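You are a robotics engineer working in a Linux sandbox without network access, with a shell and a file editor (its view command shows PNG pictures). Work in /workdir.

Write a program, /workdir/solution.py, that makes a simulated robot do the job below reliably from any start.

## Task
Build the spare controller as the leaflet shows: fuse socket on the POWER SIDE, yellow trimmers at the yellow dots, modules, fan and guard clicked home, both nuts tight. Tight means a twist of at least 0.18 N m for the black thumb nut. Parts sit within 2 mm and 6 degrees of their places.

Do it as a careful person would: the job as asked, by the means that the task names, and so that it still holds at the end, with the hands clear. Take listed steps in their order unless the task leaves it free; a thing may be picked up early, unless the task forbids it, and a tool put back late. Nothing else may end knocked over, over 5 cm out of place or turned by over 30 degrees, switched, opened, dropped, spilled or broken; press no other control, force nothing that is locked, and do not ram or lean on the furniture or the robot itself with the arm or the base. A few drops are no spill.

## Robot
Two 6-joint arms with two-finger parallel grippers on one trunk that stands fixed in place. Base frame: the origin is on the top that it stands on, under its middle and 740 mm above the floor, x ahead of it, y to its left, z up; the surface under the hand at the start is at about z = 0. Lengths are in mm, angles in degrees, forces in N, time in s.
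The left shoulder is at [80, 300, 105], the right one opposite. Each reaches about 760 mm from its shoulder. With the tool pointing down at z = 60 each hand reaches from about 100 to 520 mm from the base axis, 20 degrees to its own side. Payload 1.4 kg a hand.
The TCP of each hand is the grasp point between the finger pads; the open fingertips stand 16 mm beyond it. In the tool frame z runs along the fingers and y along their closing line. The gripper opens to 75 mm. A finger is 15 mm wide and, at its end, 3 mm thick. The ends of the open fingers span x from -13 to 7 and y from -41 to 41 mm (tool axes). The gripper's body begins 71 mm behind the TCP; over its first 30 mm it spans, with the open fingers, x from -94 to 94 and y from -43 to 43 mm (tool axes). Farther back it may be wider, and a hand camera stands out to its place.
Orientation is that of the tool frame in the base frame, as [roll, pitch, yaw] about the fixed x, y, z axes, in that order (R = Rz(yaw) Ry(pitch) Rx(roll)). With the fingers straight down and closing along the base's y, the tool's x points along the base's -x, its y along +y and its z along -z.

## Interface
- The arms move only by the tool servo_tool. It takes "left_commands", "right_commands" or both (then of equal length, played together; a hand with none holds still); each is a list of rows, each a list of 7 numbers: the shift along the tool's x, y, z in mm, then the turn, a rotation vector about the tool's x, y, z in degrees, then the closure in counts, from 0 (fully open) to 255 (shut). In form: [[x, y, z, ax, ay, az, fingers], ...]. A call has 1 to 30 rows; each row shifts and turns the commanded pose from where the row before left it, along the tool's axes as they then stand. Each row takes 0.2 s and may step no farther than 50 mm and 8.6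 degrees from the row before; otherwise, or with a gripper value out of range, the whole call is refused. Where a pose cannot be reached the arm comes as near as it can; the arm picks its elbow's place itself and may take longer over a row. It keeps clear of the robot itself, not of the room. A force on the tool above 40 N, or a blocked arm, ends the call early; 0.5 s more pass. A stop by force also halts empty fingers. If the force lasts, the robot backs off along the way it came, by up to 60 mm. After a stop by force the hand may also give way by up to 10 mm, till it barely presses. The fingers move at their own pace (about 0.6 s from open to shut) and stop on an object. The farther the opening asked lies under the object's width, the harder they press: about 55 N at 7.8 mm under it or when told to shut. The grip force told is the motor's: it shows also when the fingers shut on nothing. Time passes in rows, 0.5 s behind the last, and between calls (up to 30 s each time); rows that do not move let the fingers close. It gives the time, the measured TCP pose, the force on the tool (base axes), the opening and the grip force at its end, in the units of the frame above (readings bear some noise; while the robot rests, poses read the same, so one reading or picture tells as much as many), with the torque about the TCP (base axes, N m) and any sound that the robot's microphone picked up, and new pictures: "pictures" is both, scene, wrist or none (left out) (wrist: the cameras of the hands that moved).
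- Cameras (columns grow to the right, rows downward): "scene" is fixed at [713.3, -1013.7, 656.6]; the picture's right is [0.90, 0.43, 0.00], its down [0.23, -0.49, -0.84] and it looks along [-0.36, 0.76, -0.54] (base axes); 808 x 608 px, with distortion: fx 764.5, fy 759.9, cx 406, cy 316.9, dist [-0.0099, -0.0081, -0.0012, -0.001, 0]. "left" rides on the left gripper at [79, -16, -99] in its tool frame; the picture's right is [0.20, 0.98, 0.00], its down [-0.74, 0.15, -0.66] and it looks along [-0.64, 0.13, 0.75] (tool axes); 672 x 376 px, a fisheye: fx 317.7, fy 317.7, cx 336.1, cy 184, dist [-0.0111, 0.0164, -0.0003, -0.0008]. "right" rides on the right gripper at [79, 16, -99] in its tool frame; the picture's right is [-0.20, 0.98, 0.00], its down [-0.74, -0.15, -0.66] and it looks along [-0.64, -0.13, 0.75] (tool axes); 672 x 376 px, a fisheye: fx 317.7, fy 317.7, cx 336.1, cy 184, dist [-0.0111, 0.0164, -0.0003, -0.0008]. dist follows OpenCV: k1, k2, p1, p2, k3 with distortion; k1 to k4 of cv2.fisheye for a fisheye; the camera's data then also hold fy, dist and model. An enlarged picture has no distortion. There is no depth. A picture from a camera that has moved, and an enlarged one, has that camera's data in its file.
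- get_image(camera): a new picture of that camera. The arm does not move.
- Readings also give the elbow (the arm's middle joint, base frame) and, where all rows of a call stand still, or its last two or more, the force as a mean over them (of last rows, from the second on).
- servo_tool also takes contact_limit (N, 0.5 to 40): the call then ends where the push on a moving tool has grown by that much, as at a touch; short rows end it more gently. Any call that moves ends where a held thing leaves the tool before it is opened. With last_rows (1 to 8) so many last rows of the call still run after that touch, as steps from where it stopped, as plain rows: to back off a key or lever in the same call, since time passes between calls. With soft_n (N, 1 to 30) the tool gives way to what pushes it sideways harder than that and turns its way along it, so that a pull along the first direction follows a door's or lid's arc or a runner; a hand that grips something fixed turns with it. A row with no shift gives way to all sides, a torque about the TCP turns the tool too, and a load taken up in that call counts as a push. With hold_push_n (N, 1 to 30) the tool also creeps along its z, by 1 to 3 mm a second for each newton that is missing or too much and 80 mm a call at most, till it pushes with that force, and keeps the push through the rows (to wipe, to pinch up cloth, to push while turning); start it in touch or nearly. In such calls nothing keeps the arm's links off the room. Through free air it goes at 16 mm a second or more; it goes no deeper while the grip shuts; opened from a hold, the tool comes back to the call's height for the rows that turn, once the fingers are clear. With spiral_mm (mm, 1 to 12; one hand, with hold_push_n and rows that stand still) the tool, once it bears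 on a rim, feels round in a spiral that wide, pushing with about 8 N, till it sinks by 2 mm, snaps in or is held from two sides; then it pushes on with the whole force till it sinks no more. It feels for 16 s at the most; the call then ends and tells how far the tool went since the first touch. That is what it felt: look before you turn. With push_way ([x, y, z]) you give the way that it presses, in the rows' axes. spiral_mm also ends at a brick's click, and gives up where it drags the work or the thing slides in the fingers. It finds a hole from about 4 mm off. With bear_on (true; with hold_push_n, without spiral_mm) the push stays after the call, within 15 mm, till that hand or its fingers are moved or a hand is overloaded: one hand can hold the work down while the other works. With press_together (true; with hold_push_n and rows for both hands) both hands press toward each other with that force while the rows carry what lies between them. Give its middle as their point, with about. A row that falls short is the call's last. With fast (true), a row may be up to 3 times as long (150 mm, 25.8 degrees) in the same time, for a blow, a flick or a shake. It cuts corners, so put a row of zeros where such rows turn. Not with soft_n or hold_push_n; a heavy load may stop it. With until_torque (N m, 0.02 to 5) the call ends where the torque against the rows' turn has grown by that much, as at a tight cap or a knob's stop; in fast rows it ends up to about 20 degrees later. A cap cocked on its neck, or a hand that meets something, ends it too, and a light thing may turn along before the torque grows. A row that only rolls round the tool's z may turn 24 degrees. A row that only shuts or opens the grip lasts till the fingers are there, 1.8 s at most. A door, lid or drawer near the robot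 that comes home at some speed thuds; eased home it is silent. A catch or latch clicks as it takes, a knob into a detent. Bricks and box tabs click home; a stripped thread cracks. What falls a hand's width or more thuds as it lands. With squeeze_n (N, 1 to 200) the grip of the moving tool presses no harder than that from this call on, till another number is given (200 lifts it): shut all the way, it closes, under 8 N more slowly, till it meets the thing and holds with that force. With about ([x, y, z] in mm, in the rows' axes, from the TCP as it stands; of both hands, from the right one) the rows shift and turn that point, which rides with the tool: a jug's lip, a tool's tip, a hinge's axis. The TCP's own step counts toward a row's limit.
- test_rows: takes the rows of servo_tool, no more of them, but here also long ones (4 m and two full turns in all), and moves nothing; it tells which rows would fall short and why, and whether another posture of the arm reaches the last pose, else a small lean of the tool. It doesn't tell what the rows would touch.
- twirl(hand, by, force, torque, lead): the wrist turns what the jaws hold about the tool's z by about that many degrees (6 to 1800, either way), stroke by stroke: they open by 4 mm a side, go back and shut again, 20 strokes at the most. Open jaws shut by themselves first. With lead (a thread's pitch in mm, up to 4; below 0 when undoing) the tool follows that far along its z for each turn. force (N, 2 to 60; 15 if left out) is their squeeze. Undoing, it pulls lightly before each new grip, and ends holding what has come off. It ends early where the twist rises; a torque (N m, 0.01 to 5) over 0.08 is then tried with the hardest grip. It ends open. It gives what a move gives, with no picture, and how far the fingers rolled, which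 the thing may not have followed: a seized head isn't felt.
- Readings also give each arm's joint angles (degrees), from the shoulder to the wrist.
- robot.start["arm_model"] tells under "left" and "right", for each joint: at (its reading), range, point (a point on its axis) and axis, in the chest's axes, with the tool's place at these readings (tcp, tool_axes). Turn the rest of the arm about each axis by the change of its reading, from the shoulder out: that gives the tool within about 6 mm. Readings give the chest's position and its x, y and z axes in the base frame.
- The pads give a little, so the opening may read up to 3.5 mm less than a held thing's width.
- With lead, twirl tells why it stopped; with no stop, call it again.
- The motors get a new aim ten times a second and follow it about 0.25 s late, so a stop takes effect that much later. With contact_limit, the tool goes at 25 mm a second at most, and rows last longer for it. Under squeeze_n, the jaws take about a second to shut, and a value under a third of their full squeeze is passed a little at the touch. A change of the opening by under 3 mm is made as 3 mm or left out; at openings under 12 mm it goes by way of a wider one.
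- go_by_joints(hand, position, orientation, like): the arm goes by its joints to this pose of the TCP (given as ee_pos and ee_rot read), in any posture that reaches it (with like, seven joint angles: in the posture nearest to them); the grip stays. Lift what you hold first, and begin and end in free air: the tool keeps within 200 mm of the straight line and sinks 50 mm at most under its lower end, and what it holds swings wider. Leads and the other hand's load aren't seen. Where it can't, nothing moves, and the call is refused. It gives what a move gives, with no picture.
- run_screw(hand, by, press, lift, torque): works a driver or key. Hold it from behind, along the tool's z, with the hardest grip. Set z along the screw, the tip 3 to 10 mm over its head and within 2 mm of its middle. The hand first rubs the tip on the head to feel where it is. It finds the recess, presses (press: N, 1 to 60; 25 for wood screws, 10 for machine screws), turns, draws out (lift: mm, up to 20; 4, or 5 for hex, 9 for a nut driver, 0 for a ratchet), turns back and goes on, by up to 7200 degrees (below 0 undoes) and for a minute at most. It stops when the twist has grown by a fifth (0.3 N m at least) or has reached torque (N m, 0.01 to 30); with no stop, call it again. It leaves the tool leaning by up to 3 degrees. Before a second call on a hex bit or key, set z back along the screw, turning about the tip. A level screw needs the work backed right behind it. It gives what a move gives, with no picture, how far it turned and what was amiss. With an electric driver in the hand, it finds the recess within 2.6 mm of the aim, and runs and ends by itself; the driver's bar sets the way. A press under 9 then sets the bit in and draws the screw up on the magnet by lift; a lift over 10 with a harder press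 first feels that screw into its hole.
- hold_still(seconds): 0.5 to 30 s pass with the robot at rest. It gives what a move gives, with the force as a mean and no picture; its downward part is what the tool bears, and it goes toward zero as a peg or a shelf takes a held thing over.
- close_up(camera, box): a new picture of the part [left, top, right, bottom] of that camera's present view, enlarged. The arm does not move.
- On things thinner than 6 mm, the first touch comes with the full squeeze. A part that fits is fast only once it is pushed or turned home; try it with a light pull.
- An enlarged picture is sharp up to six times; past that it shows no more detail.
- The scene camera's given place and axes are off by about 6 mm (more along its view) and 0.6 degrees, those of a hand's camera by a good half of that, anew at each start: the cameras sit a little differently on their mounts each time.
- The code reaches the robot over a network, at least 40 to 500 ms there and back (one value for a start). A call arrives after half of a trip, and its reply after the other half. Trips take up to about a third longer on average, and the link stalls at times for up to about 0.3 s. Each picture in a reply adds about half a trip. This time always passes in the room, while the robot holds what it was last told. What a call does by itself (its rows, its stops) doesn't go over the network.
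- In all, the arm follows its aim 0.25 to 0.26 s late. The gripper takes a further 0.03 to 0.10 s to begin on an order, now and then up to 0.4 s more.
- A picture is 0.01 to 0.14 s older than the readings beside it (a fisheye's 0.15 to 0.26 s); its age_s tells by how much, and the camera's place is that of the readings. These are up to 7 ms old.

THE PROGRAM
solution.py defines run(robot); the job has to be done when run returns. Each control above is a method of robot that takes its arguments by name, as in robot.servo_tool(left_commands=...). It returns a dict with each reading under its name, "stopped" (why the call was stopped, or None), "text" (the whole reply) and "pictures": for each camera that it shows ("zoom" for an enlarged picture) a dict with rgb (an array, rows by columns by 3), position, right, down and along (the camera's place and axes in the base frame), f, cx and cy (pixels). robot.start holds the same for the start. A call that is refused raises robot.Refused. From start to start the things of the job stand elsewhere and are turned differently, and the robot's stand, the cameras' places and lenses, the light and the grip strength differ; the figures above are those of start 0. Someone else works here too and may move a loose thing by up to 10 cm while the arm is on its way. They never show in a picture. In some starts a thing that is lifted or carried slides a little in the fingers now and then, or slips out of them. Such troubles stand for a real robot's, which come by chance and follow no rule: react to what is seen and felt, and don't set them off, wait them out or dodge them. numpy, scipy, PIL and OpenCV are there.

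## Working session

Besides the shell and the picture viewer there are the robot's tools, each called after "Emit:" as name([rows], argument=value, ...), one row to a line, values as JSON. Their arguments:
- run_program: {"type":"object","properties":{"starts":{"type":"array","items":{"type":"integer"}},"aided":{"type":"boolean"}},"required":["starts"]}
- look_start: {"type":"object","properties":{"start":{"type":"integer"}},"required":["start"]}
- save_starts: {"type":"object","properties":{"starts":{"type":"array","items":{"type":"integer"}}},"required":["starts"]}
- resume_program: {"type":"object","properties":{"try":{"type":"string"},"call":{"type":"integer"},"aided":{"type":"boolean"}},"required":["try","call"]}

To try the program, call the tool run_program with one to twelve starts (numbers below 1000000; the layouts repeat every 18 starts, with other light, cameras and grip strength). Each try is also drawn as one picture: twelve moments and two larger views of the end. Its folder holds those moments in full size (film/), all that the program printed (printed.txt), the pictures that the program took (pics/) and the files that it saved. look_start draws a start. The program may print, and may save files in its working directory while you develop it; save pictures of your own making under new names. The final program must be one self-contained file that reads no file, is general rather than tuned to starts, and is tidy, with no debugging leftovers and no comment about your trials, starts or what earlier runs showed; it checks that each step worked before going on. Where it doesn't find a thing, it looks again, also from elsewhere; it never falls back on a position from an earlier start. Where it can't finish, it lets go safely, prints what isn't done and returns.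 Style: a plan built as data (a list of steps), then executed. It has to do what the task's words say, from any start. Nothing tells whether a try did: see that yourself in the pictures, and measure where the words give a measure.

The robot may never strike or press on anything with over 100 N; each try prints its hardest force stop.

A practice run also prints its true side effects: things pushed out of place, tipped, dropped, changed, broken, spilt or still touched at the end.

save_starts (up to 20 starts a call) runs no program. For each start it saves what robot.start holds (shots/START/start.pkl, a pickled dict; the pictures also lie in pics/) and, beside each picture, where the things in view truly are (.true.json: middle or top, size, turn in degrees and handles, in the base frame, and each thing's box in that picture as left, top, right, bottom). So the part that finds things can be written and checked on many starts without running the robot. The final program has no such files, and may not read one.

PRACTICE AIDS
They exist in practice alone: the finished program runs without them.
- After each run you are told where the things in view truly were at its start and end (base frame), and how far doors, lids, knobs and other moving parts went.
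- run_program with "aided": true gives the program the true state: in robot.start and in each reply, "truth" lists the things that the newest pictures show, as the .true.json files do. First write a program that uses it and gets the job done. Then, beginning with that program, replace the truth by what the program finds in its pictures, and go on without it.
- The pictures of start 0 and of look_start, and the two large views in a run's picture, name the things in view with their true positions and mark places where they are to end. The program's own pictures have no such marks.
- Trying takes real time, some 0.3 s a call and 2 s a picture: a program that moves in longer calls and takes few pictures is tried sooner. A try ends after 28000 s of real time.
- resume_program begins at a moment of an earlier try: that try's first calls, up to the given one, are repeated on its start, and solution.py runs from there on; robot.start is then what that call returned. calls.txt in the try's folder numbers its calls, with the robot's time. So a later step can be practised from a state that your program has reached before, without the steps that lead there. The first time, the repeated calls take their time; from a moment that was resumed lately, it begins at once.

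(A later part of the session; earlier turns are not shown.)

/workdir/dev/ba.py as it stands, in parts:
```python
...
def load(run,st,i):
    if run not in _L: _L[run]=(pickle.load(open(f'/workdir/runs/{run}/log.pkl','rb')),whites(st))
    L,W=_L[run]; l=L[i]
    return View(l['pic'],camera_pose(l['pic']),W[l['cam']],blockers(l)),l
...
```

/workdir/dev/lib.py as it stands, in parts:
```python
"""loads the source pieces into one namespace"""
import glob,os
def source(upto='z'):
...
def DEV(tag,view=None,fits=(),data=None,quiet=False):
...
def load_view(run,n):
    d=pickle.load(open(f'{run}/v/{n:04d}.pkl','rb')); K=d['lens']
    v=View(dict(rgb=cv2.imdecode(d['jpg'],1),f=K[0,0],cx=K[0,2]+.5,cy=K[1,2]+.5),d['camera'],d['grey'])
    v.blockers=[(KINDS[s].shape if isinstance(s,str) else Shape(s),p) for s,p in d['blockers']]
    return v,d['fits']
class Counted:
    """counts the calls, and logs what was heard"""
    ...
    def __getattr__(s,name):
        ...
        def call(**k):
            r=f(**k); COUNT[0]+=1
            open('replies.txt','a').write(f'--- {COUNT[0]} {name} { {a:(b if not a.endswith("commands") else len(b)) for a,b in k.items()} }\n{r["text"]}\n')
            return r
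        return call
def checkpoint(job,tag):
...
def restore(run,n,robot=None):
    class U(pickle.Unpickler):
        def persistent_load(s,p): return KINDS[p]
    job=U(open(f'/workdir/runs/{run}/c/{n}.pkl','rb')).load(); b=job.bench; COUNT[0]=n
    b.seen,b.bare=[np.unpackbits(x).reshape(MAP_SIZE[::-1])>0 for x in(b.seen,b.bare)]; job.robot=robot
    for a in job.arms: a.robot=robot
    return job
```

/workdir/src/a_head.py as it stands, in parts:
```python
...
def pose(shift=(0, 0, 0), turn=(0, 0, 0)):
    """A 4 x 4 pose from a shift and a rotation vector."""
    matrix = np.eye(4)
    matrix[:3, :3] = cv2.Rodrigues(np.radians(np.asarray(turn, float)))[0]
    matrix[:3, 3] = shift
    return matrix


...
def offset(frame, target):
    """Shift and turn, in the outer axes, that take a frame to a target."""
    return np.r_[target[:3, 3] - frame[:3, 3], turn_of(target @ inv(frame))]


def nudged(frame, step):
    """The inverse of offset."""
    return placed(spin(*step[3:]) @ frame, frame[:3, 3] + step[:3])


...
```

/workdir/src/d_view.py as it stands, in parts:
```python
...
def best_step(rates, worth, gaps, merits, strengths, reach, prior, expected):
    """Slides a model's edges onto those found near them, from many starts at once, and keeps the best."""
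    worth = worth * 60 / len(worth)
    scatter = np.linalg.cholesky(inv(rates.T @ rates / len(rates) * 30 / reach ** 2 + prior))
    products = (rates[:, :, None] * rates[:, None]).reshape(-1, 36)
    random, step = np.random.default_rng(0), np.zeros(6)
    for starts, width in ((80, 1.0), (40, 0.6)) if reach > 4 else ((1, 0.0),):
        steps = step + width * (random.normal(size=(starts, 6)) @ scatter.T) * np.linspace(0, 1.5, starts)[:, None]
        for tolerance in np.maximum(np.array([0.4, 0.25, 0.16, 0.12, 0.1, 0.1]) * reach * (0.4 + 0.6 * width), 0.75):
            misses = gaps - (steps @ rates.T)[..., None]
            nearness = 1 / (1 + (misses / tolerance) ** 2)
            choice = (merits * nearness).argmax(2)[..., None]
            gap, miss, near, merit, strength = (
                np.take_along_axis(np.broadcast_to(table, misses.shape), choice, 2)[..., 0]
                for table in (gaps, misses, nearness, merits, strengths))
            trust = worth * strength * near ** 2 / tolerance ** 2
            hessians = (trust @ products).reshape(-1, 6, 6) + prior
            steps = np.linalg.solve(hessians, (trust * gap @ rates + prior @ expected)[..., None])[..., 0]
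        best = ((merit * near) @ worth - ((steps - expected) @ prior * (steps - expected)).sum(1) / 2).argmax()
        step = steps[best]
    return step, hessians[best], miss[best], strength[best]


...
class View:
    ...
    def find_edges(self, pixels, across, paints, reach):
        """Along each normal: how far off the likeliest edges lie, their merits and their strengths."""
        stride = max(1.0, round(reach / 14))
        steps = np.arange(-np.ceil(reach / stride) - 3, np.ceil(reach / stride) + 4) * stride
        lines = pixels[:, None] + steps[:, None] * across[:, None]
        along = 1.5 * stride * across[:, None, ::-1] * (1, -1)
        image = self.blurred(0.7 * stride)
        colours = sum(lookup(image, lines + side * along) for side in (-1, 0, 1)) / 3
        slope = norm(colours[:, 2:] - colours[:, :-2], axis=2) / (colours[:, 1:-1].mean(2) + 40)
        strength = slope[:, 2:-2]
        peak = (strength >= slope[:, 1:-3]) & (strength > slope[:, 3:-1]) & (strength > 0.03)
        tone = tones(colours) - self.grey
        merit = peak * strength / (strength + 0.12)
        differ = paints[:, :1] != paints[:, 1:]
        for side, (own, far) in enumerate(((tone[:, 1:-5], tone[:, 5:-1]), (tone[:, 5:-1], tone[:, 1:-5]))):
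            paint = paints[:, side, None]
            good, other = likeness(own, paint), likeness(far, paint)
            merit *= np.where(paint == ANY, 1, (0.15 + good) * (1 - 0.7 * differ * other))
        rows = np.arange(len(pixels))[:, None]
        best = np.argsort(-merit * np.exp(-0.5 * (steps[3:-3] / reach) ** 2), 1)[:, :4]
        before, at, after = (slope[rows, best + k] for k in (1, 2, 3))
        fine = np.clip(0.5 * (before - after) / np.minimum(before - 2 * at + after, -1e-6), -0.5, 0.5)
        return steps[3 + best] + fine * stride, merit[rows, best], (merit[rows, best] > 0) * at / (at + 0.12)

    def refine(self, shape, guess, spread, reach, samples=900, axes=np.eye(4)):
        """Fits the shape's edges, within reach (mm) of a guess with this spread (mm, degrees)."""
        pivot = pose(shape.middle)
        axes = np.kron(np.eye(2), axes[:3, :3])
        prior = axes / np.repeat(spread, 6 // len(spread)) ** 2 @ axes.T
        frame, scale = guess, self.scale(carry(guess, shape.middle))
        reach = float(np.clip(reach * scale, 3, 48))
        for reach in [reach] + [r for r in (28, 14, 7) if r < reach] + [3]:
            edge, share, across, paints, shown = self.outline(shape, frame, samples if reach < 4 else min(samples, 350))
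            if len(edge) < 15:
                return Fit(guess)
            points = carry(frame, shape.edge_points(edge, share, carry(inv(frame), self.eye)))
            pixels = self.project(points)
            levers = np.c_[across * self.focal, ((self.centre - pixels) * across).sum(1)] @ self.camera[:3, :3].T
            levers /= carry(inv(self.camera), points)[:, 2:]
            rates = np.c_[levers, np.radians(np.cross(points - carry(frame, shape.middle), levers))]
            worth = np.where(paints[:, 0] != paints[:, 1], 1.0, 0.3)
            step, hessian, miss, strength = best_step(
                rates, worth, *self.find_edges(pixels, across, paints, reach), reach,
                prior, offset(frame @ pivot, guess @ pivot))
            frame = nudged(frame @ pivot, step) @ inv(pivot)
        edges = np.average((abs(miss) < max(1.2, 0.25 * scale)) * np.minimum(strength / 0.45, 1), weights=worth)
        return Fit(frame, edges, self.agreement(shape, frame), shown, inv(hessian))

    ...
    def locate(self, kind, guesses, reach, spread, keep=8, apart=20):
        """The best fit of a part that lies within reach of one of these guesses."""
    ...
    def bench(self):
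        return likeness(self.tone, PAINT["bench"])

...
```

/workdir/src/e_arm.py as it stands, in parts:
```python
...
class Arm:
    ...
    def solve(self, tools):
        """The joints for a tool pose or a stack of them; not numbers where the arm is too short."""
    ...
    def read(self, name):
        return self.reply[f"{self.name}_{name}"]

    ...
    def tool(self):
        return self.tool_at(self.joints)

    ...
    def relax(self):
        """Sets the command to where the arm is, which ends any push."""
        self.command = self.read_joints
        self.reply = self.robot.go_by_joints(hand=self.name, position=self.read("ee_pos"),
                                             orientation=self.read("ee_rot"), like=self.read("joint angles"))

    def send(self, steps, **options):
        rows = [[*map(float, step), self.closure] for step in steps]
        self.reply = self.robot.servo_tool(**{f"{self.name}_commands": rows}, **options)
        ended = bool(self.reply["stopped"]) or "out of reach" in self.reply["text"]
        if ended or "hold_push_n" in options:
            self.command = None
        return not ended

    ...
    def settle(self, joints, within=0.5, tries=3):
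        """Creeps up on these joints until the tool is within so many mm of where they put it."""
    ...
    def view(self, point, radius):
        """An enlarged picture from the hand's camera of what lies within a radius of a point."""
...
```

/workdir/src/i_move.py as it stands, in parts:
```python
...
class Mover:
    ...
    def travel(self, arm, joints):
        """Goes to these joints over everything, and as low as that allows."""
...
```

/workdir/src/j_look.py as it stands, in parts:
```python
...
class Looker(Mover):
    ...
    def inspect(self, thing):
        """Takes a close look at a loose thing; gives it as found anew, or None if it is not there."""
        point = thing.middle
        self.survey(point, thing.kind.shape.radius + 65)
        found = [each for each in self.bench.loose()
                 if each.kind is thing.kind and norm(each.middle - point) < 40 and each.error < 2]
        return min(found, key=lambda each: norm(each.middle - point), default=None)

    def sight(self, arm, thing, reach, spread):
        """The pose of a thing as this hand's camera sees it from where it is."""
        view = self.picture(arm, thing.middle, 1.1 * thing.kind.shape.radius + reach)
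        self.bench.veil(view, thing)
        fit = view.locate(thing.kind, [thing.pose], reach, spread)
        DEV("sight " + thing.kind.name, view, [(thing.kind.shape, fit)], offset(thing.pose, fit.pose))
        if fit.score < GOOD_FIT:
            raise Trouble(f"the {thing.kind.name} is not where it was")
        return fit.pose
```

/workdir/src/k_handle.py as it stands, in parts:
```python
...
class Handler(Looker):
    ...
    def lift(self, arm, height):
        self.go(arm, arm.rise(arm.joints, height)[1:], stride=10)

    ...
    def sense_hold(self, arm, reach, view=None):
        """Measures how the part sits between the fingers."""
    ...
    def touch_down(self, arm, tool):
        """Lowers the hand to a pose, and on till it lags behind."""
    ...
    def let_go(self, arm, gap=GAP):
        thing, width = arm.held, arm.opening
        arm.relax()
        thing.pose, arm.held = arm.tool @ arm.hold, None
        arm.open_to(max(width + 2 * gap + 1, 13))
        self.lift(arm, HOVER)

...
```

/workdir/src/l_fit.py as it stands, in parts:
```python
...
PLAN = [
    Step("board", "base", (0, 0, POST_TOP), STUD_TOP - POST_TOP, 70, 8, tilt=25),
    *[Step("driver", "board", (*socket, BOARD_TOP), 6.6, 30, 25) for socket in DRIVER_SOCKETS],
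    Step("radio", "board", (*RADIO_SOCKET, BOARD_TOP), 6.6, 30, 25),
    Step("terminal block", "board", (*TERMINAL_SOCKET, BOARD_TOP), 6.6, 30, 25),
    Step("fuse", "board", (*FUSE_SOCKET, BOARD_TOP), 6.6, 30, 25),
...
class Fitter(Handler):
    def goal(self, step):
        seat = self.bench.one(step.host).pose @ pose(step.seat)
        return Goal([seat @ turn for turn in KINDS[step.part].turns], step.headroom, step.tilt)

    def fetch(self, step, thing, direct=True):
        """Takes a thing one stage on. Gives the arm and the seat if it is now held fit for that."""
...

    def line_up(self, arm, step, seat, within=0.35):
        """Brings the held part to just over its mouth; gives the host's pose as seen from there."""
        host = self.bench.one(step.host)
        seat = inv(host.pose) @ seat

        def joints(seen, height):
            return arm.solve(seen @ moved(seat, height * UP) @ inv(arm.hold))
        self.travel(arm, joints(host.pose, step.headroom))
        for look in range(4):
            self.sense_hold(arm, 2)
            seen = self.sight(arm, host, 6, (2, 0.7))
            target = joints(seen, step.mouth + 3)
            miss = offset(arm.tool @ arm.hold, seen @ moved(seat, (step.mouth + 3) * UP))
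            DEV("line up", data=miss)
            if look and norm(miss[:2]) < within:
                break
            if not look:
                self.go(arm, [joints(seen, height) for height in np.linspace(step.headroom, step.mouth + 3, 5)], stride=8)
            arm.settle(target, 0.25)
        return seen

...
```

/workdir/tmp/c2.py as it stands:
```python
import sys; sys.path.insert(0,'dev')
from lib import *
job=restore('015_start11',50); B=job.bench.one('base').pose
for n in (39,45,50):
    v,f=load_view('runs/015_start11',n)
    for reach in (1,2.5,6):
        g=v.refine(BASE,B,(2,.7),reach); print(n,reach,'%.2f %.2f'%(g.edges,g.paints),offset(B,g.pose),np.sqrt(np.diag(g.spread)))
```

View /workdir/tmp/a.png

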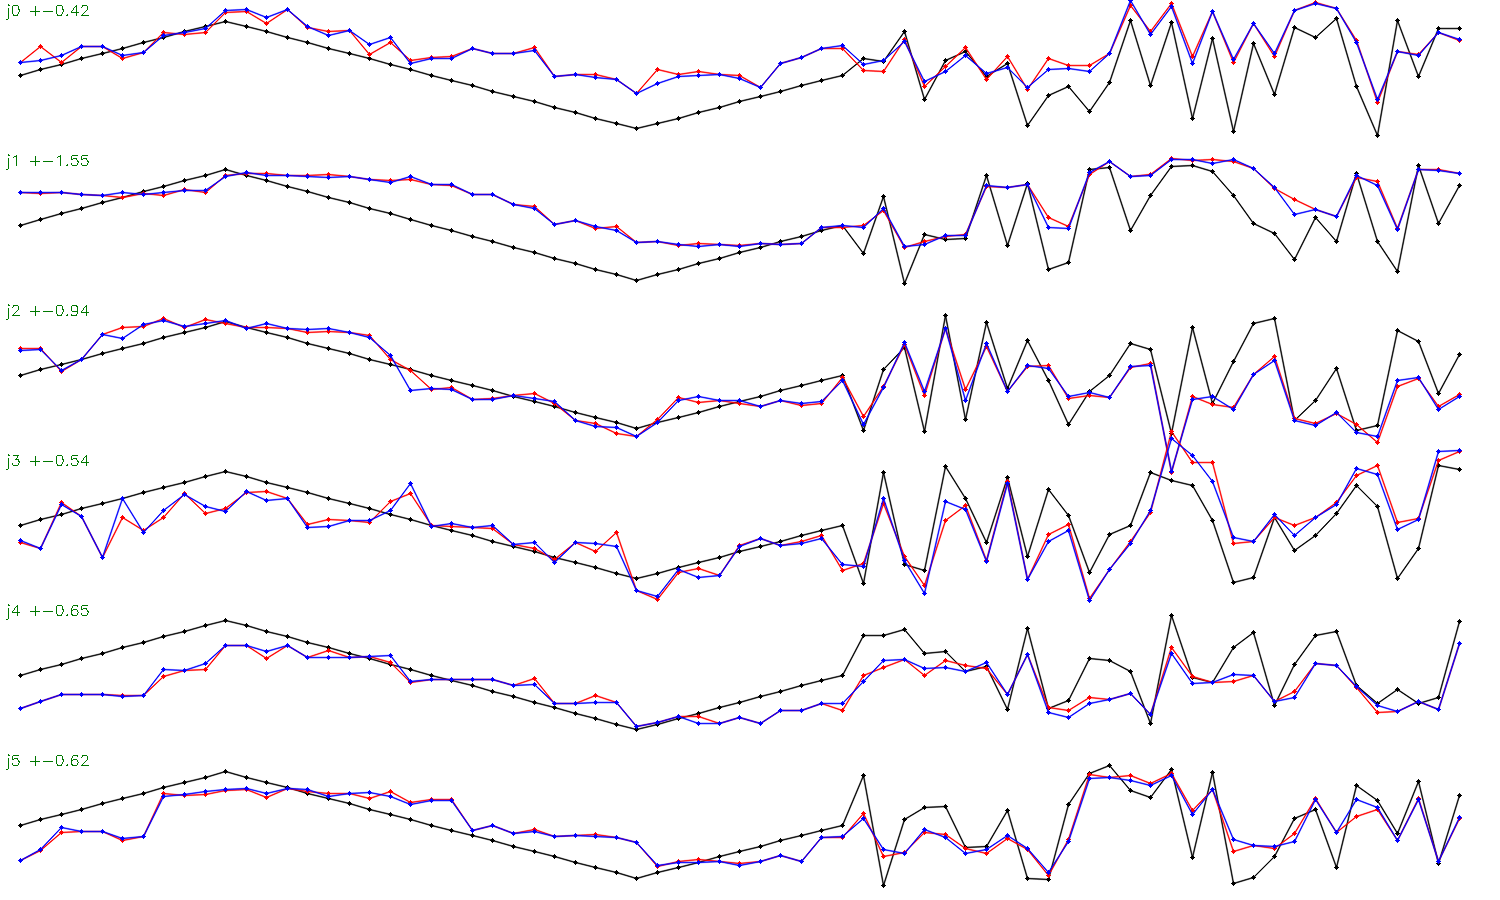

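```bash
cd /workdir
cat > tmp/c3.py <<'E'
import sys; sys.path.insert(0,'dev')
from lib import *
items=[]
for run in ('014_start11','014_start0','014_start4','015_start11'):
    for f in sorted(glob.glob(f'runs/{run}/v/*.jpg')):
        if any(k in f for k in('calibrate','update','sight','hold')): items.append((f'runs/{run}',int(os.path.basename(f)[:4])))
items=[it for k,it in enumerate(items) if k%2==0 or '015' in it[0]]
rng=np.random.default_rng(0); out={}
ref=pickle.load(open('tmp/ref.pkl','rb')) if os.path.exists('tmp/ref.pkl') else {}
for it in items:
    v,f=load_view(*it); name,P=f[0]; sh=KINDS[name].shape; r=sh.radius; piv=pose(sh.middle)
    best,P=ref.get(it,(0,P)); res=[]
    for k in range(6):
        st=nudged(P@piv,rng.normal(0,1,6)*np.r_[[.8+r/60]*3,[4,4,5] if r<30 else [1,1,1.5]])@inv(piv)
        g=v.refine(sh,st,(10,6),1.5+r/10,300); g=v.refine(sh,g.pose,(10,6),1+r/30); res.append(g)
    b=max(res,key=lambda g:g.edges)
    if b.edges>best: ref[it]=(b.edges,b.pose)
    out.setdefault(name,[]).extend(g.edges>ref[it][0]-.08 for g in res)
pickle.dump(ref,open('tmp/ref.pkl','wb'))
print({k:f'{sum(v)}/{len(v)}' for k,v in out.items()})
E
export OMP_NUM_THREADS=1 OPENBLAS_NUM_THREADS=1; rm -f tmp/ref.pkl; python tmp/c3.py; python tmp/c3.py
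sed -i 's/best = ((merit \* near) @ worth/best = ((merit * strength) ** 0.5 * near @ worth/' src/d_view.py; python tmp/c3.py
sed -i 's/worth = np.where(paints\[:, 0\] != paints\[:, 1\], 1.0, 0.3)/worth = np.where(paints[:, 0] != paints[:, 1], 1.0, 0.3)  /; s/merit \*= np.where(paint == ANY, 1, (0.15 + good) \* (1 - 0.7 \* differ \* other))/merit *= np.where(differ \& (paint != ANY), (0.2 + 0.8 * good) * (1 - 0.7 * other), 1)/' src/d_view.py;  python tmp/c3.py; python tmp/c2.py | grep " 6 "
```

```text
{'base': '101/114', 'hood': '18/18', 'fuse': '7/12', 'driver': '46/48', 'fan': '6/6', 'nut': '12/12', 'radio': '7/12', 'guard': '12/12', 'terminal block': '2/6', 'board': '30/30'}
{'base': '101/114', 'hood': '18/18', 'fuse': '7/12', 'driver': '43/48', 'fan': '6/6', 'nut': '12/12', 'radio': '8/12', 'guard': '12/12', 'terminal block': '2/6', 'board': '30/30'}
{'base': '94/114', 'hood': '18/18', 'fuse': '11/12', 'driver': '44/48', 'fan': '6/6', 'nut': '12/12', 'radio': '7/12', 'guard': '12/12', 'terminal block': '5/6', 'board': '30/30'}
{'base': '97/114', 'hood': '18/18', 'fuse': '11/12', 'driver': '48/48', 'fan': '6/6', 'nut': '10/12', 'radio': '10/12', 'guard': '12/12', 'terminal block': '4/6', 'board': '30/30'}
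39 6 0.81 0.93 [ 0.68  0.82 -0.23 -0.02 -0.29  0.35] [0.22 0.46 0.52 0.58 0.43 0.13]
45 6 0.87 0.93 [ 0.24 -0.15  0.22 -0.07 -0.28  0.24] [0.22 0.47 0.51 0.57 0.43 0.13]
50 6 0.86 0.92 [-0.46 -0.26  0.18 -0.03 -0.22  0.11] [0.22 0.47 0.51 0.57 0.43 0.13]
```

```bash
cd /workdir; sed -i "s/^items=\[it for k.*$//" tmp/c3.py; sed -i "s/^from lib import \*/import lib\nfor a,b in eval(sys.argv[1] if len(sys.argv)>1 else '[]'):\n    src=globals().get('src') or lib.source(); assert a in src,a; src=src.replace(a,b); exec(compile(src,'s','exec'),lib.__dict__)\nfrom lib import */" tmp/c3.py
export OMP_NUM_THREADS=1 OPENBLAS_NUM_THREADS=1
run(){ echo "$1 => $(python tmp/c3.py "$1" 2>&1 | tail -1)"; }
run '[]'
(run '[("(merit * strength) ** 0.5 * near","merit * near")]'; run '[("1.0, 0.3)  ","1.0, 0.6)")]' ; run '[("((80, 1.0), (40, 0.6))","((80, 1.0), (60, 0.6),(60,0.4))")]' ) > tmp/o1.txt &
run '[("(merit * strength) ** 0.5 * near","merit * near**2")]'; run '[("0.16, 0.12, 0.1, 0.1]","0.16, 0.1, 0.07, 0.05]")]'; run '[("[0.4, 0.25, 0.16, 0.12, 0.1, 0.1]","[0.25, 0.16, 0.1, 0.08, 0.06, 0.06]"),("(merit * strength) ** 0.5 * near","merit * near")]'; wait; cat tmp/o1.txt
```

```text
[] => {'base': '168/186', 'hood': '18/18', 'board': '42/42', 'fuse': '18/18', 'terminal block': '16/18', 'driver': '87/90', 'radio': '15/18', 'fan': '18/18', 'guard': '18/18', 'nut': '28/36'}
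[("(merit * strength) ** 0.5 * near","merit * near**2")] => {'base': '168/186', 'hood': '18/18', 'board': '42/42', 'fuse': '12/18', 'terminal block': '14/18', 'driver': '81/90', 'radio': '10/18', 'fan': '18/18', 'guard': '18/18', 'nut': '29/36'}
[("0.16, 0.12, 0.1, 0.1]","0.16, 0.1, 0.07, 0.05]")] => {'base': '168/186', 'hood': '18/18', 'board': '42/42', 'fuse': '18/18', 'terminal block': '16/18', 'driver': '88/90', 'radio': '10/18', 'fan': '18/18', 'guard': '18/18', 'nut': '27/36'}
[("[0.4, 0.25, 0.16, 0.12, 0.1, 0.1]","[0.25, 0.16, 0.1, 0.08, 0.06, 0.06]"),("(merit * strength) ** 0.5 * near","merit * near")] => {'base': '170/186', 'hood': '18/18', 'board': '42/42', 'fuse': '12/18', 'terminal block': '17/18', 'driver': '86/90', 'radio': '10/18', 'fan': '18/18', 'guard': '18/18', 'nut': '27/36'}
[("(merit * strength) ** 0.5 * near","merit * near")] => {'base': '168/186', 'hood': '18/18', 'board': '42/42', 'fuse': '13/18', 'terminal block': '14/18', 'driver': '77/90', 'radio': '8/18', 'fan': '18/18', 'guard': '18/18', 'nut': '31/36'}
[("1.0, 0.3)  ","1.0, 0.6)")] => {'base': '175/186', 'hood': '18/18', 'board': '42/42', 'fuse': '16/18', 'terminal block': '16/18', 'driver': '75/90', 'radio': '8/18', 'fan': '18/18', 'guard': '18/18', 'nut': '32/36'}
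[("((80, 1.0), (40, 0.6))","((80, 1.0), (60, 0.6),(60,0.4))")] => {'base': '163/186', 'hood': '18/18', 'board': '42/42', 'fuse': '18/18', 'terminal block': '15/18', 'driver': '88/90', 'radio': '13/18', 'fan': '18/18', 'guard': '18/18', 'nut': '27/36'}
```

```bash
cd /workdir; python - <<'E'
def sub(f,a,b):
    s=open(f).read(); assert s.count(a)==1,(f,a); open(f,'w').write(s.replace(a,b))
sub('/workdir/src/d_view.py','1.0, 0.3)  \n','1.0, 0.3)\n')
sub('/workdir/src/j_look.py','''        fit = view.locate(thing.kind, [thing.pose], reach, spread)
''','''        fit = max(view.locate(thing.kind, [thing.pose], reach, spread),
                  view.refine(thing.kind.shape, thing.pose, spread, 2.5), key=lambda each: each.score)
''')
sub('/workdir/dev/lib.py','''            return r
        return call''','''            if name not in('close_up','get_image'):
                x=[l for l in r['text'].split('\\n') if not re.match(r'(time_s|(left|right)_[a-z_ ]+:|chest|(left|right) joints allow)',l) and l.strip()]
                if x or r['stopped']: DEV('   >',data=name+' '+' | '.join(x)[:330]+(f" STOPPED {r['stopped']}"[:150] if r['stopped'] else ''))
            return r
        return call''')
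sub('/workdir/dev/lib.py','import glob,os','import glob,os,re')
E
cat > solution.py <<'E'
import sys; sys.path.insert(0,'/workdir/dev')
from lib import *
def run(robot):
    job=restore('015_start11',36,Counted(robot)); arm=job.arms[0]; step=PLAN[0]
    seat=job.goal(step).poses[0]
    for k,(off,sp) in enumerate([((0,0),5),((2,0),5),((-2,0),5),((0,2),5),((0,-2),5),((0,0),0),((0,0),0),((0,0),0)]):
        seen=job.line_up(arm,step,seat@pose((*off,0)),within=.7); t0=arm.reply['time_s']
        home=seen@pose(step.seat)
        if sp:
            way=-seen[:3,2]@arm.tool[:3,:3]
            arm.send([np.zeros(6)]*3,hold_push_n=8,spiral_mm=sp,push_way=way.tolist())
        else:
            for h in (step.mouth,step.mouth-3,step.mouth-6):
                job.go(arm,[arm.solve(home@pose(h*UP)@inv(arm.hold))],stride=3); DEV('poke',data=offset(home@pose(h*UP),arm.tool@arm.hold))
        DEV(f'RESULT {off} {sp}',data=np.r_[offset(home,arm.tool@arm.hold),arm.reply['time_s']-t0,arm.read('ft_force')])
        arm.relax(); job.lift(arm,80-(arm.tool@arm.hold)[2,3])
E
```

```text
(no output)
```

Emit:
resume_program(try="015_start11", call=36)

```text
start 11: the program ran to its end; ended at 269 s after 135 calls; force stops 0; side effects: wc board is still touched; picture: runs/017_start11/film.png
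truly, at the start (base frame, mm): circuit board middle [138.0, 111.0, 10.0], turned 88.0 degrees; blue hood middle [385.0, 349.0, 23.0], turned -83.0 degrees; motor driver middle [463.0, -218.0, 8.0], turned -82.0 degrees; motor driver middle [234.0, -72.0, 8.0], turned 163.0 degrees; motor driver middle [149.0, -6.0, 8.0], turned -174.0 degrees; motor driver middle [460.0, -285.0, 8.0], turned 175.0 degrees; motor driver middle [103.0, -56.0, 8.0], turned -154.0 degrees; red fuse middle [361.0, -64.0, 4.0], turned 137.0 degrees; terminal block middle [475.0, -39.0, 7.0], turned -132.0 degrees; radio module middle [155.0, -110.0, 8.0], turned 161.0 degrees; black fan middle [436.0, -109.0, 10.0], turned 170.0 degrees; white fan guard middle [382.0, -337.0, 5.0], turned 111.0 degrees; black thumb nut middle [418.0, 102.0, 8.0], turned -90.0 degrees; black thumb nut middle [451.0, 23.0, 8.0], turned 155.0 degrees; t-shaped letter middle [345.0, -455.0, 9.0], turned 175.0 degrees; l-shaped letter middle [260.0, -455.0, 9.0], turned 80.0 degrees
truly, at the end (base frame, mm): circuit board middle [294.0, 51.0, 86.0], turned -90.0 degrees; blue hood middle [385.0, 349.0, 23.0], turned -83.0 degrees; motor driver middle [463.0, -218.0, 8.0], turned -82.0 degrees; motor driver middle [234.0, -72.0, 8.0], turned 163.0 degrees; motor driver middle [149.0, -6.0, 8.0], turned -174.0 degrees; motor driver middle [460.0, -285.0, 8.0], turned 175.0 degrees; motor driver middle [103.0, -56.0, 8.0], turned -154.0 degrees; red fuse middle [361.0, -64.0, 4.0], turned 137.0 degrees; terminal block middle [475.0, -39.0, 7.0], turned -132.0 degrees; radio module middle [155.0, -110.0, 8.0], turned 161.0 degrees; black fan middle [436.0, -109.0, 10.0], turned 170.0 degrees; white fan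 guard middle [382.0, -337.0, 5.0], turned 111.0 degrees; black thumb nut middle [418.0, 102.0, 8.0], turned -90.0 degrees; black thumb nut middle [451.0, 23.0, 8.0], turned 155.0 degrees; leaflet middle [614.0, 50.0, 133.0], turned -90.0 degrees
```

```bash
cd /workdir; grep -E "RESULT|poke|>" runs/017_start11/log.txt; grep -B1 -E ">|poke" runs/017_start11/log.txt | grep "line up"
```

```text
46    >  servo_tool the left tool went since the first touch: [-0.3, 0.3, -39.3] | stopped in row 3 (left hand): it sank and bears again, or is held from two sides; the commanded pose is now the measured one STOPPED stopped in row 3 (left hand): it sank and bears again, or is held from two sides; the commanded pose is now the measured one
46 RESULT (0, 0) 5  [-1.77 -0.04  0.71  0.57  1.86 -0.28 18.5   0.2   0.4  -2.  ]
63    >  servo_tool the left tool went since the first touch: [-1.6, 4.5, -15.5] | stopped in row 3 (left hand): it sank and bears again, or is held from two sides; the commanded pose is now the measured one STOPPED stopped in row 3 (left hand): it sank and bears again, or is held from two sides; the commanded pose is now the measured one
63 RESULT (2, 0) 5  [ 0.1  1.9 42.  -0.7 -0.1  0.1 12.2 -1.1  0.5 -0.9]
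75    >  servo_tool the left tool went since the first touch: [0.6, 0.2, 0.1]
75 RESULT (-2, 0) 5  [ 1.5  2.3 40.7 -0.5  1.   0.  19.1 -0.9 -1.5  9. ]
87    >  servo_tool the left tool went since the first touch: [-3.7, 2.8, -16.2] | stopped in row 3 (left hand): it sank and bears again, or is held from two sides; the commanded pose is now the measured one STOPPED stopped in row 3 (left hand): it sank and bears again, or is held from two sides; the commanded pose is now the measured one
87 RESULT (0, 2) 5  [ 0.1  1.8 41.3 -0.2  0.5  0.  19.7  0.3 -0.4  0. ]
109    >  servo_tool the left tool went since the first touch: [2.2, 1.7, -14.1] | stopped in row 3 (left hand): it sank and bears again, or is held from two sides; the commanded pose is now the measured one STOPPED stopped in row 3 (left hand): it sank and bears again, or is held from two sides; the commanded pose is now the measured one
109 RESULT (0, -2) 5  [ 0.2  2.1 43.2 -0.5  0.2  0.1 13.9 -0.4  0.8 -1.1]
129 poke  [ 0.92  0.66  1.09 -0.01 -0.07  0.37]
130 poke  [ 0.69 -0.31 -1.5  -0.22 -0.07  0.07]
131 poke  [ 0.48 -0.2  -0.98  0.18 -0.07 -0.23]
131 RESULT (0, 0) 0  [ 0.3 -0.1 49.4  0.2 -0.1 -0.2  3.7  0.1  0.9  0.1]
153 poke  [-0.82 -0.67 -0.88  0.    0.06 -0.06]
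154 poke  [ 0.93  0.07 -0.67 -0.1   0.06 -0.07]
155 poke  [ 0.1  -0.39  1.44  0.2  -0.14 -0.17]
155 RESULT (0, 0) 0  [-0.1 -0.4 51.8  0.2 -0.1 -0.2  3.4 -0.3  1.4 -0.9]
167 poke  [ 0.77 -0.04  1.18 -0.05 -0.03  0.12]
168 poke  [-0.45 -0.41  0.28 -0.05 -0.03  0.02]
169 poke  [ 0.2   0.11 -1.61 -0.05 -0.03  0.12]
169 RESULT (0, 0) 0  [ 0.   0.2 48.8 -0.  -0.   0.1  3.5 -0.4  0.2 -0.7]
45 line up  [-0.28 -0.23  1.34 -0.1  -0.16 -0.09]
62 line up  [-0.33 -0.53  0.22 -0.14 -0.01 -0.07]
74 line up  [-0.19  0.02  0.05 -0.1   0.06  0.01]
86 line up  [0.17 0.48 0.23 0.15 0.02 0.1 ]
108 line up  [-0.02  0.01 -0.26 -0.09 -0.01 -0.02]
128 line up  [ 0.18 -0.43  0.61 -0.08 -0.03  0.13]
152 line up  [-0.47 -0.12 -1.02 -0.01  0.14 -0.13]
166 line up  [-0.46  0.11  0.42 -0.05 -0.08 -0.12]
```

```bash
cd /workdir
python - <<'E'
f='/workdir/src/l_fit.py'
s=open(f).read(); a=s.index('    def line_up(')
s=s[:a]+'''    def line_up(self, arm, step, seat):
        """Brings the held part to just over its mouth; gives its seat as seen from there."""
        host = self.bench.one(step.host)
        inner = inv(host.pose) @ seat
        self.travel(arm, self.over(arm, seat, step.headroom))
        for start in (step.headroom, step.mouth + 4):
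            self.sense_hold(arm, 2)
            seat = self.sight(arm, host, 6, (2, 0.7)) @ inner
            DEV("line up", data=offset(seat, arm.tool @ arm.hold))
            self.lower(arm, seat, start, step.mouth + 4)
        return seat

    def over(self, arm, seat, height, aside=(0, 0)):
        """The joints that hold the part at a height over its seat."""
        return arm.solve(seat @ pose((*aside, height)) @ inv(arm.hold))

    def height(self, arm, seat):
        return (inv(seat) @ arm.tool @ arm.hold)[2, 3]

    def lower(self, arm, seat, start, end):
        heights = np.linspace(start, end, 1 + int(np.ceil((start - end) / 4)))
        self.go(arm, [self.over(arm, seat, height) for height in heights], stride=6)

    def enter(self, arm, seat, mouth, depth=5):
        """Lowers the part into a mouth, circling while it bears on the rim; False if it stays out."""
        arm.settle(self.over(arm, seat, mouth + 2), 0.7)
        DEV("before", data=offset(np.eye(4), inv(seat) @ arm.tool @ arm.hold))
        self.lower(arm, seat, mouth, mouth - depth)
        for radius in (1.0, 2.0, 3.0, None):
            DEV("enter", data=np.r_[offset(np.eye(4), inv(seat) @ arm.tool @ arm.hold), arm.read("ft_force")])
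            if self.height(arm, seat) < mouth - depth / 2:
                return True
            if radius:
                angles = np.linspace(0, 2 * np.pi, 13)
                circle = radius * np.c_[np.cos(angles), np.sin(angles)]
                self.go(arm, [self.over(arm, seat, mouth - depth, aside) for aside in (*circle, (0, 0))])
        return False

    def push(self, arm, seat, force):
        way = -seat[:3, 2] @ arm.tool[:3, :3]
        arm.send([np.zeros(6)] * 10, hold_push_n=force, push_way=way.tolist())
        DEV("pushed", data=np.r_[offset(np.eye(4), inv(seat) @ arm.tool @ arm.hold), force, arm.read("ft_force")])
'''
s=s.replace('STUD_TOP - POST_TOP, 70','42, 70')
open(f,'w').write(s)
E
cat > solution.py <<'E'
import sys; sys.path.insert(0,'/workdir/dev')
from lib import *
def run(robot):
    job=restore('015_start11',36,Counted(robot)); arm=job.arms[0]; step=PLAN[0]
    seat=job.line_up(arm,step,job.goal(step).poses[0])
    for off in [(0,0),(1.5,0),(-1.5,0),(0,1.5),(0,-1.5),(0,0)]:
        job.lower(arm,seat,job.height(arm,seat),job.height(arm,seat)); job.go(arm,[job.over(arm,seat,48)],stride=5)
        DEV(f'RESULT {off} {job.enter(arm,seat@pose((*off,0)),step.mouth)}')
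    job.lower(arm,seat,37,4); job.touch_down(arm,seat@inv(arm.hold))
    t=arm.held; job.let_go(arm); t.seated=True; t.pose=job.sight(arm,t,4,(2,1)); t.error=.5
    DEV('board',data=offset(np.eye(4),inv(seat)@t.pose)); checkpoint(job,'board in')
    step=PLAN[1]; t=min(job.bench.all('driver'),key=lambda t:norm(t.middle-(460,-220,0)))
    for k in range(4):
        t=job.inspect(t); arm,seat=job.fetch(step,t)
        if arm: break
    checkpoint(job,'driver held')
    seat=job.line_up(arm,step,seat); job.enter(arm,seat,step.mouth)
    for f in (5,10,15,20,25,30): job.push(arm,seat,f)
    job.sense_hold(arm,2); job.let_go(arm); t.pose=job.sight(arm,t,4,(2,1)); DEV('driver',data=offset(np.eye(4),inv(job.sight(arm,job.bench.one('board'),4,(2,1)))@t.pose))
E
```

```text
(no output)
```

Emit:
resume_program(try="015_start11", call=36)

```text
start 11: the program crashed; ended at 209 s after 79 calls; force stops 0; side effects: none; picture: runs/018_start11/film.png
truly, at the start (base frame, mm): circuit board middle [138.0, 111.0, 10.0], turned 88.0 degrees; blue hood middle [385.0, 349.0, 23.0], turned -83.0 degrees; motor driver middle [463.0, -218.0, 8.0], turned -82.0 degrees; motor driver middle [234.0, -72.0, 8.0], turned 163.0 degrees; motor driver middle [149.0, -6.0, 8.0], turned -174.0 degrees; motor driver middle [460.0, -285.0, 8.0], turned 175.0 degrees; motor driver middle [103.0, -56.0, 8.0], turned -154.0 degrees; red fuse middle [361.0, -64.0, 4.0], turned 137.0 degrees; terminal block middle [475.0, -39.0, 7.0], turned -132.0 degrees; radio module middle [155.0, -110.0, 8.0], turned 161.0 degrees; black fan middle [436.0, -109.0, 10.0], turned 170.0 degrees; white fan guard middle [382.0, -337.0, 5.0], turned 111.0 degrees; black thumb nut middle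 [418.0, 102.0, 8.0], turned -90.0 degrees; black thumb nut middle [451.0, 23.0, 8.0], turned 155.0 degrees; t-shaped letter middle [345.0, -455.0, 9.0], turned 175.0 degrees; l-shaped letter middle [260.0, -455.0, 9.0], turned 80.0 degrees
truly, at the end (base frame, mm): circuit board middle [296.0, 49.0, 20.0], turned -90.0 degrees; blue hood middle [385.0, 349.0, 23.0], turned -83.0 degrees; motor driver middle [463.0, -218.0, 8.0], turned -82.0 degrees; motor driver middle [234.0, -72.0, 8.0], turned 163.0 degrees; motor driver middle [149.0, -6.0, 8.0], turned -174.0 degrees; motor driver middle [460.0, -285.0, 8.0], turned 175.0 degrees; motor driver middle [103.0, -56.0, 8.0], turned -154.0 degrees; red fuse middle [361.0, -64.0, 4.0], turned 137.0 degrees; terminal block middle [475.0, -39.0, 7.0], turned -132.0 degrees; radio module middle [155.0, -110.0, 8.0], turned 161.0 degrees; black fan middle [436.0, -109.0, 10.0], turned 170.0 degrees; white fan guard middle [382.0, -337.0, 5.0], turned 111.0 degrees; black thumb nut middle [418.0, 102.0, 8.0], turned -90.0 degrees; black thumb nut middle [451.0, 23.0, 8.0], turned 155.0 degrees; leaflet middle [614.0, 50.0, 133.0], turned -90.0 degrees; orange cable clip middle [65.0, 695.0, 13.0], turned -90.0 degrees
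Traceback (most recent call last):
  File "solution.py", line 14, in run
    t=job.inspect(t); arm,seat=job.fetch(step,t)
                               ~~~~~~~~~^^^^^^^^
  File "solution_src", line 1670, in fetch
  File "solution_src", line 1568, in pick
  File "solution_src", line 1501, in calibrate
lib.Trouble: the right hand's camera does not find the base
```

```bash
cd /workdir; cut -c1-190 runs/018_start11/log.txt; tail -5 runs/018_start11/printed.txt
```

```text
38 hold board 0.91x0.75/0.84 [ 0.6  0.2  0.5 -0.1  0.   0.1 29.4]
39 sight base 0.83x0.93/0.54 [ 0.56  0.29 -0.56 -0.08 -0.38  0.32]
39 line up  [ 0.5 -1.7 72.6  0.   0.1 -0.8]
41 hold board 0.90x0.75/0.83 [-0.5  0.3 -0.5 -0.  -0.1 -0.1 29.4]
42 sight base 0.77x0.92/0.56 [ 0.05  0.26 -0.09 -0.06 -0.39  0.25]
42 line up  [-0.   0.4 43.5 -0.   0.   0.2]
48 before  [-0.8  0.5 43.9 -0.1  0.  -0.1]
49 enter  [ 0.4 -0.2 37.1  0.1 -0.2 -0.2 -0.3  0.7 -0.5]
49 RESULT (0, 0) True  
52 before  [-0.  -0.1 44.4 -0.  -0.  -0. ]
53 enter  [-0.2  0.1 41.2  0.1 -0.2  0.1  0.6 -0.9  3.6]
54 enter  [-0.3  0.8 41.2  0.1 -0.2  0.1  1.6 -1.5  3. ]
55 enter  [-0.4  0.9 41.   0.1 -0.5 -0.   1.8 -1.2  2.3]
56 enter  [-0.7  0.8 40.9  0.4 -0.3  0.3  1.1 -2.3  2. ]
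56 RESULT (1.5, 0) False  
60 before  [ 0.2  0.2 43.5  0.1 -0.1  0.1]
61 enter  [ 0.7  1.  37.8  0.2 -0.4 -0.   0.  -0.8  0.1]
61 RESULT (-1.5, 0) True  
66 before  [-0.8 -0.9 42.6 -0.2  0.3 -0. ]
67 enter  [-0.5 -0.1 41.1 -0.1 -0.1 -0.   1.  -1.3  7. ]
68 enter  [-0.4  0.3 41.6 -0.  -0.1 -0.   0.9 -2.4  3.7]
69 enter  [ 0.3 -0.2 40.7  0.3 -0.7 -0.   1.2 -1.1  1.6]
70 enter  [ 0.1  0.2 40.7 -0.3 -0.5  0.1  0.6 -1.1  1.3]
70 RESULT (0, 1.5) False  
73 before  [ 0.4  0.4 44.2 -0.1 -0.1  0.2]
74 enter  [-0.2  0.4 41.1  0.4 -0.   0.1  0.9 -0.4  3.9]
75 enter  [-1.3  1.5 41.8  0.6 -0.2  0.3  1.5 -1.3  2.9]
76 enter  [-0.6  1.2 33.6 -0.   0.2  0.1  2.4 -1.8 -0.9]
76 RESULT (0, -1.5) True  
81 before  [ 0.   1.1 43.7  0.2 -0.1  0.2]
82 enter  [ 0.7  0.1 37.9  0.1 -0.  -0.   0.   0.3  0.2]
82 RESULT (0, 0) True  
85 touch  [ 4.   -0.27 -0.87  0.28  0.05  0.12 -0.11  1.4  -1.7   6.8 ]
89 sight board 0.94x0.80/0.85 [-0.27 -0.71  1.3  -0.06 -0.09 -0.06]
89 board  [ 1.08 -0.21  1.85 -0.13 -0.02 -0.08]
89 CHECKPOINT board in  
91 spot driver 0.92x0.89/1.00 [ 457.  -221.1    7.9    1.7]
91 spot driver 0.93x0.87/1.00 [ 454.1 -288.2    7.9    2.5]
91 survey  [ 458.6 -222.2    8. ]
91 route driver right  [   3.6    4.    14.2   48.8  457.  -221.1    7.9]
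96 mount 0.88x0.98/0.16 [-1.64 -2.29  2.95 -0.14 -0.09  0.02]
97 calibrate 0.00x0.00/0.00 [0. 0. 0. 0. 0. 8.]
99 mount 0.81x0.97/0.15 [-0.45 -0.3   0.27 -0.01 -0.   -0.08]
100 calibrate 0.00x0.00/0.00 [0. 0. 0. 0. 0. 8.]
102 mount 0.82x0.93/0.14 [ 0.57  0.84 -2.12  0.08  0.01  0.04]
103 calibrate 0.00x0.00/0.00 [0. 0. 0. 0. 0. 8.]
105 mount 0.89x0.97/0.15 [-0.45 -0.23  1.37 -0.1  -0.17  0.  ]
106 calibrate 0.00x0.00/0.00 [0. 0. 0. 0. 0. 8.]
108 mount 0.82x0.98/0.15 [ 0.08 -0.04  0.47 -0.01  0.01  0.03]
109 calibrate 0.00x0.00/0.00 [0. 0. 0. 0. 0. 8.]
111 mount 0.82x0.95/0.15 [ 0.26  0.02 -0.96  0.05 -0.06 -0.02]
112 calibrate 0.00x0.00/0.00 [0. 0. 0. 0. 0. 8.]
114 mount 0.84x0.98/0.15 [ 0.04  0.   -0.04 -0.03 -0.08  0.09]
115 calibrate 0.00x0.00/0.00 [0. 0. 0. 0. 0. 8.]
                               ~~~~~~~~~^^^^^^^^
  File "solution_src", line 1670, in fetch
  File "solution_src", line 1568, in pick
  File "solution_src", line 1501, in calibrate
lib.Trouble: the right hand's camera does not find the base
```

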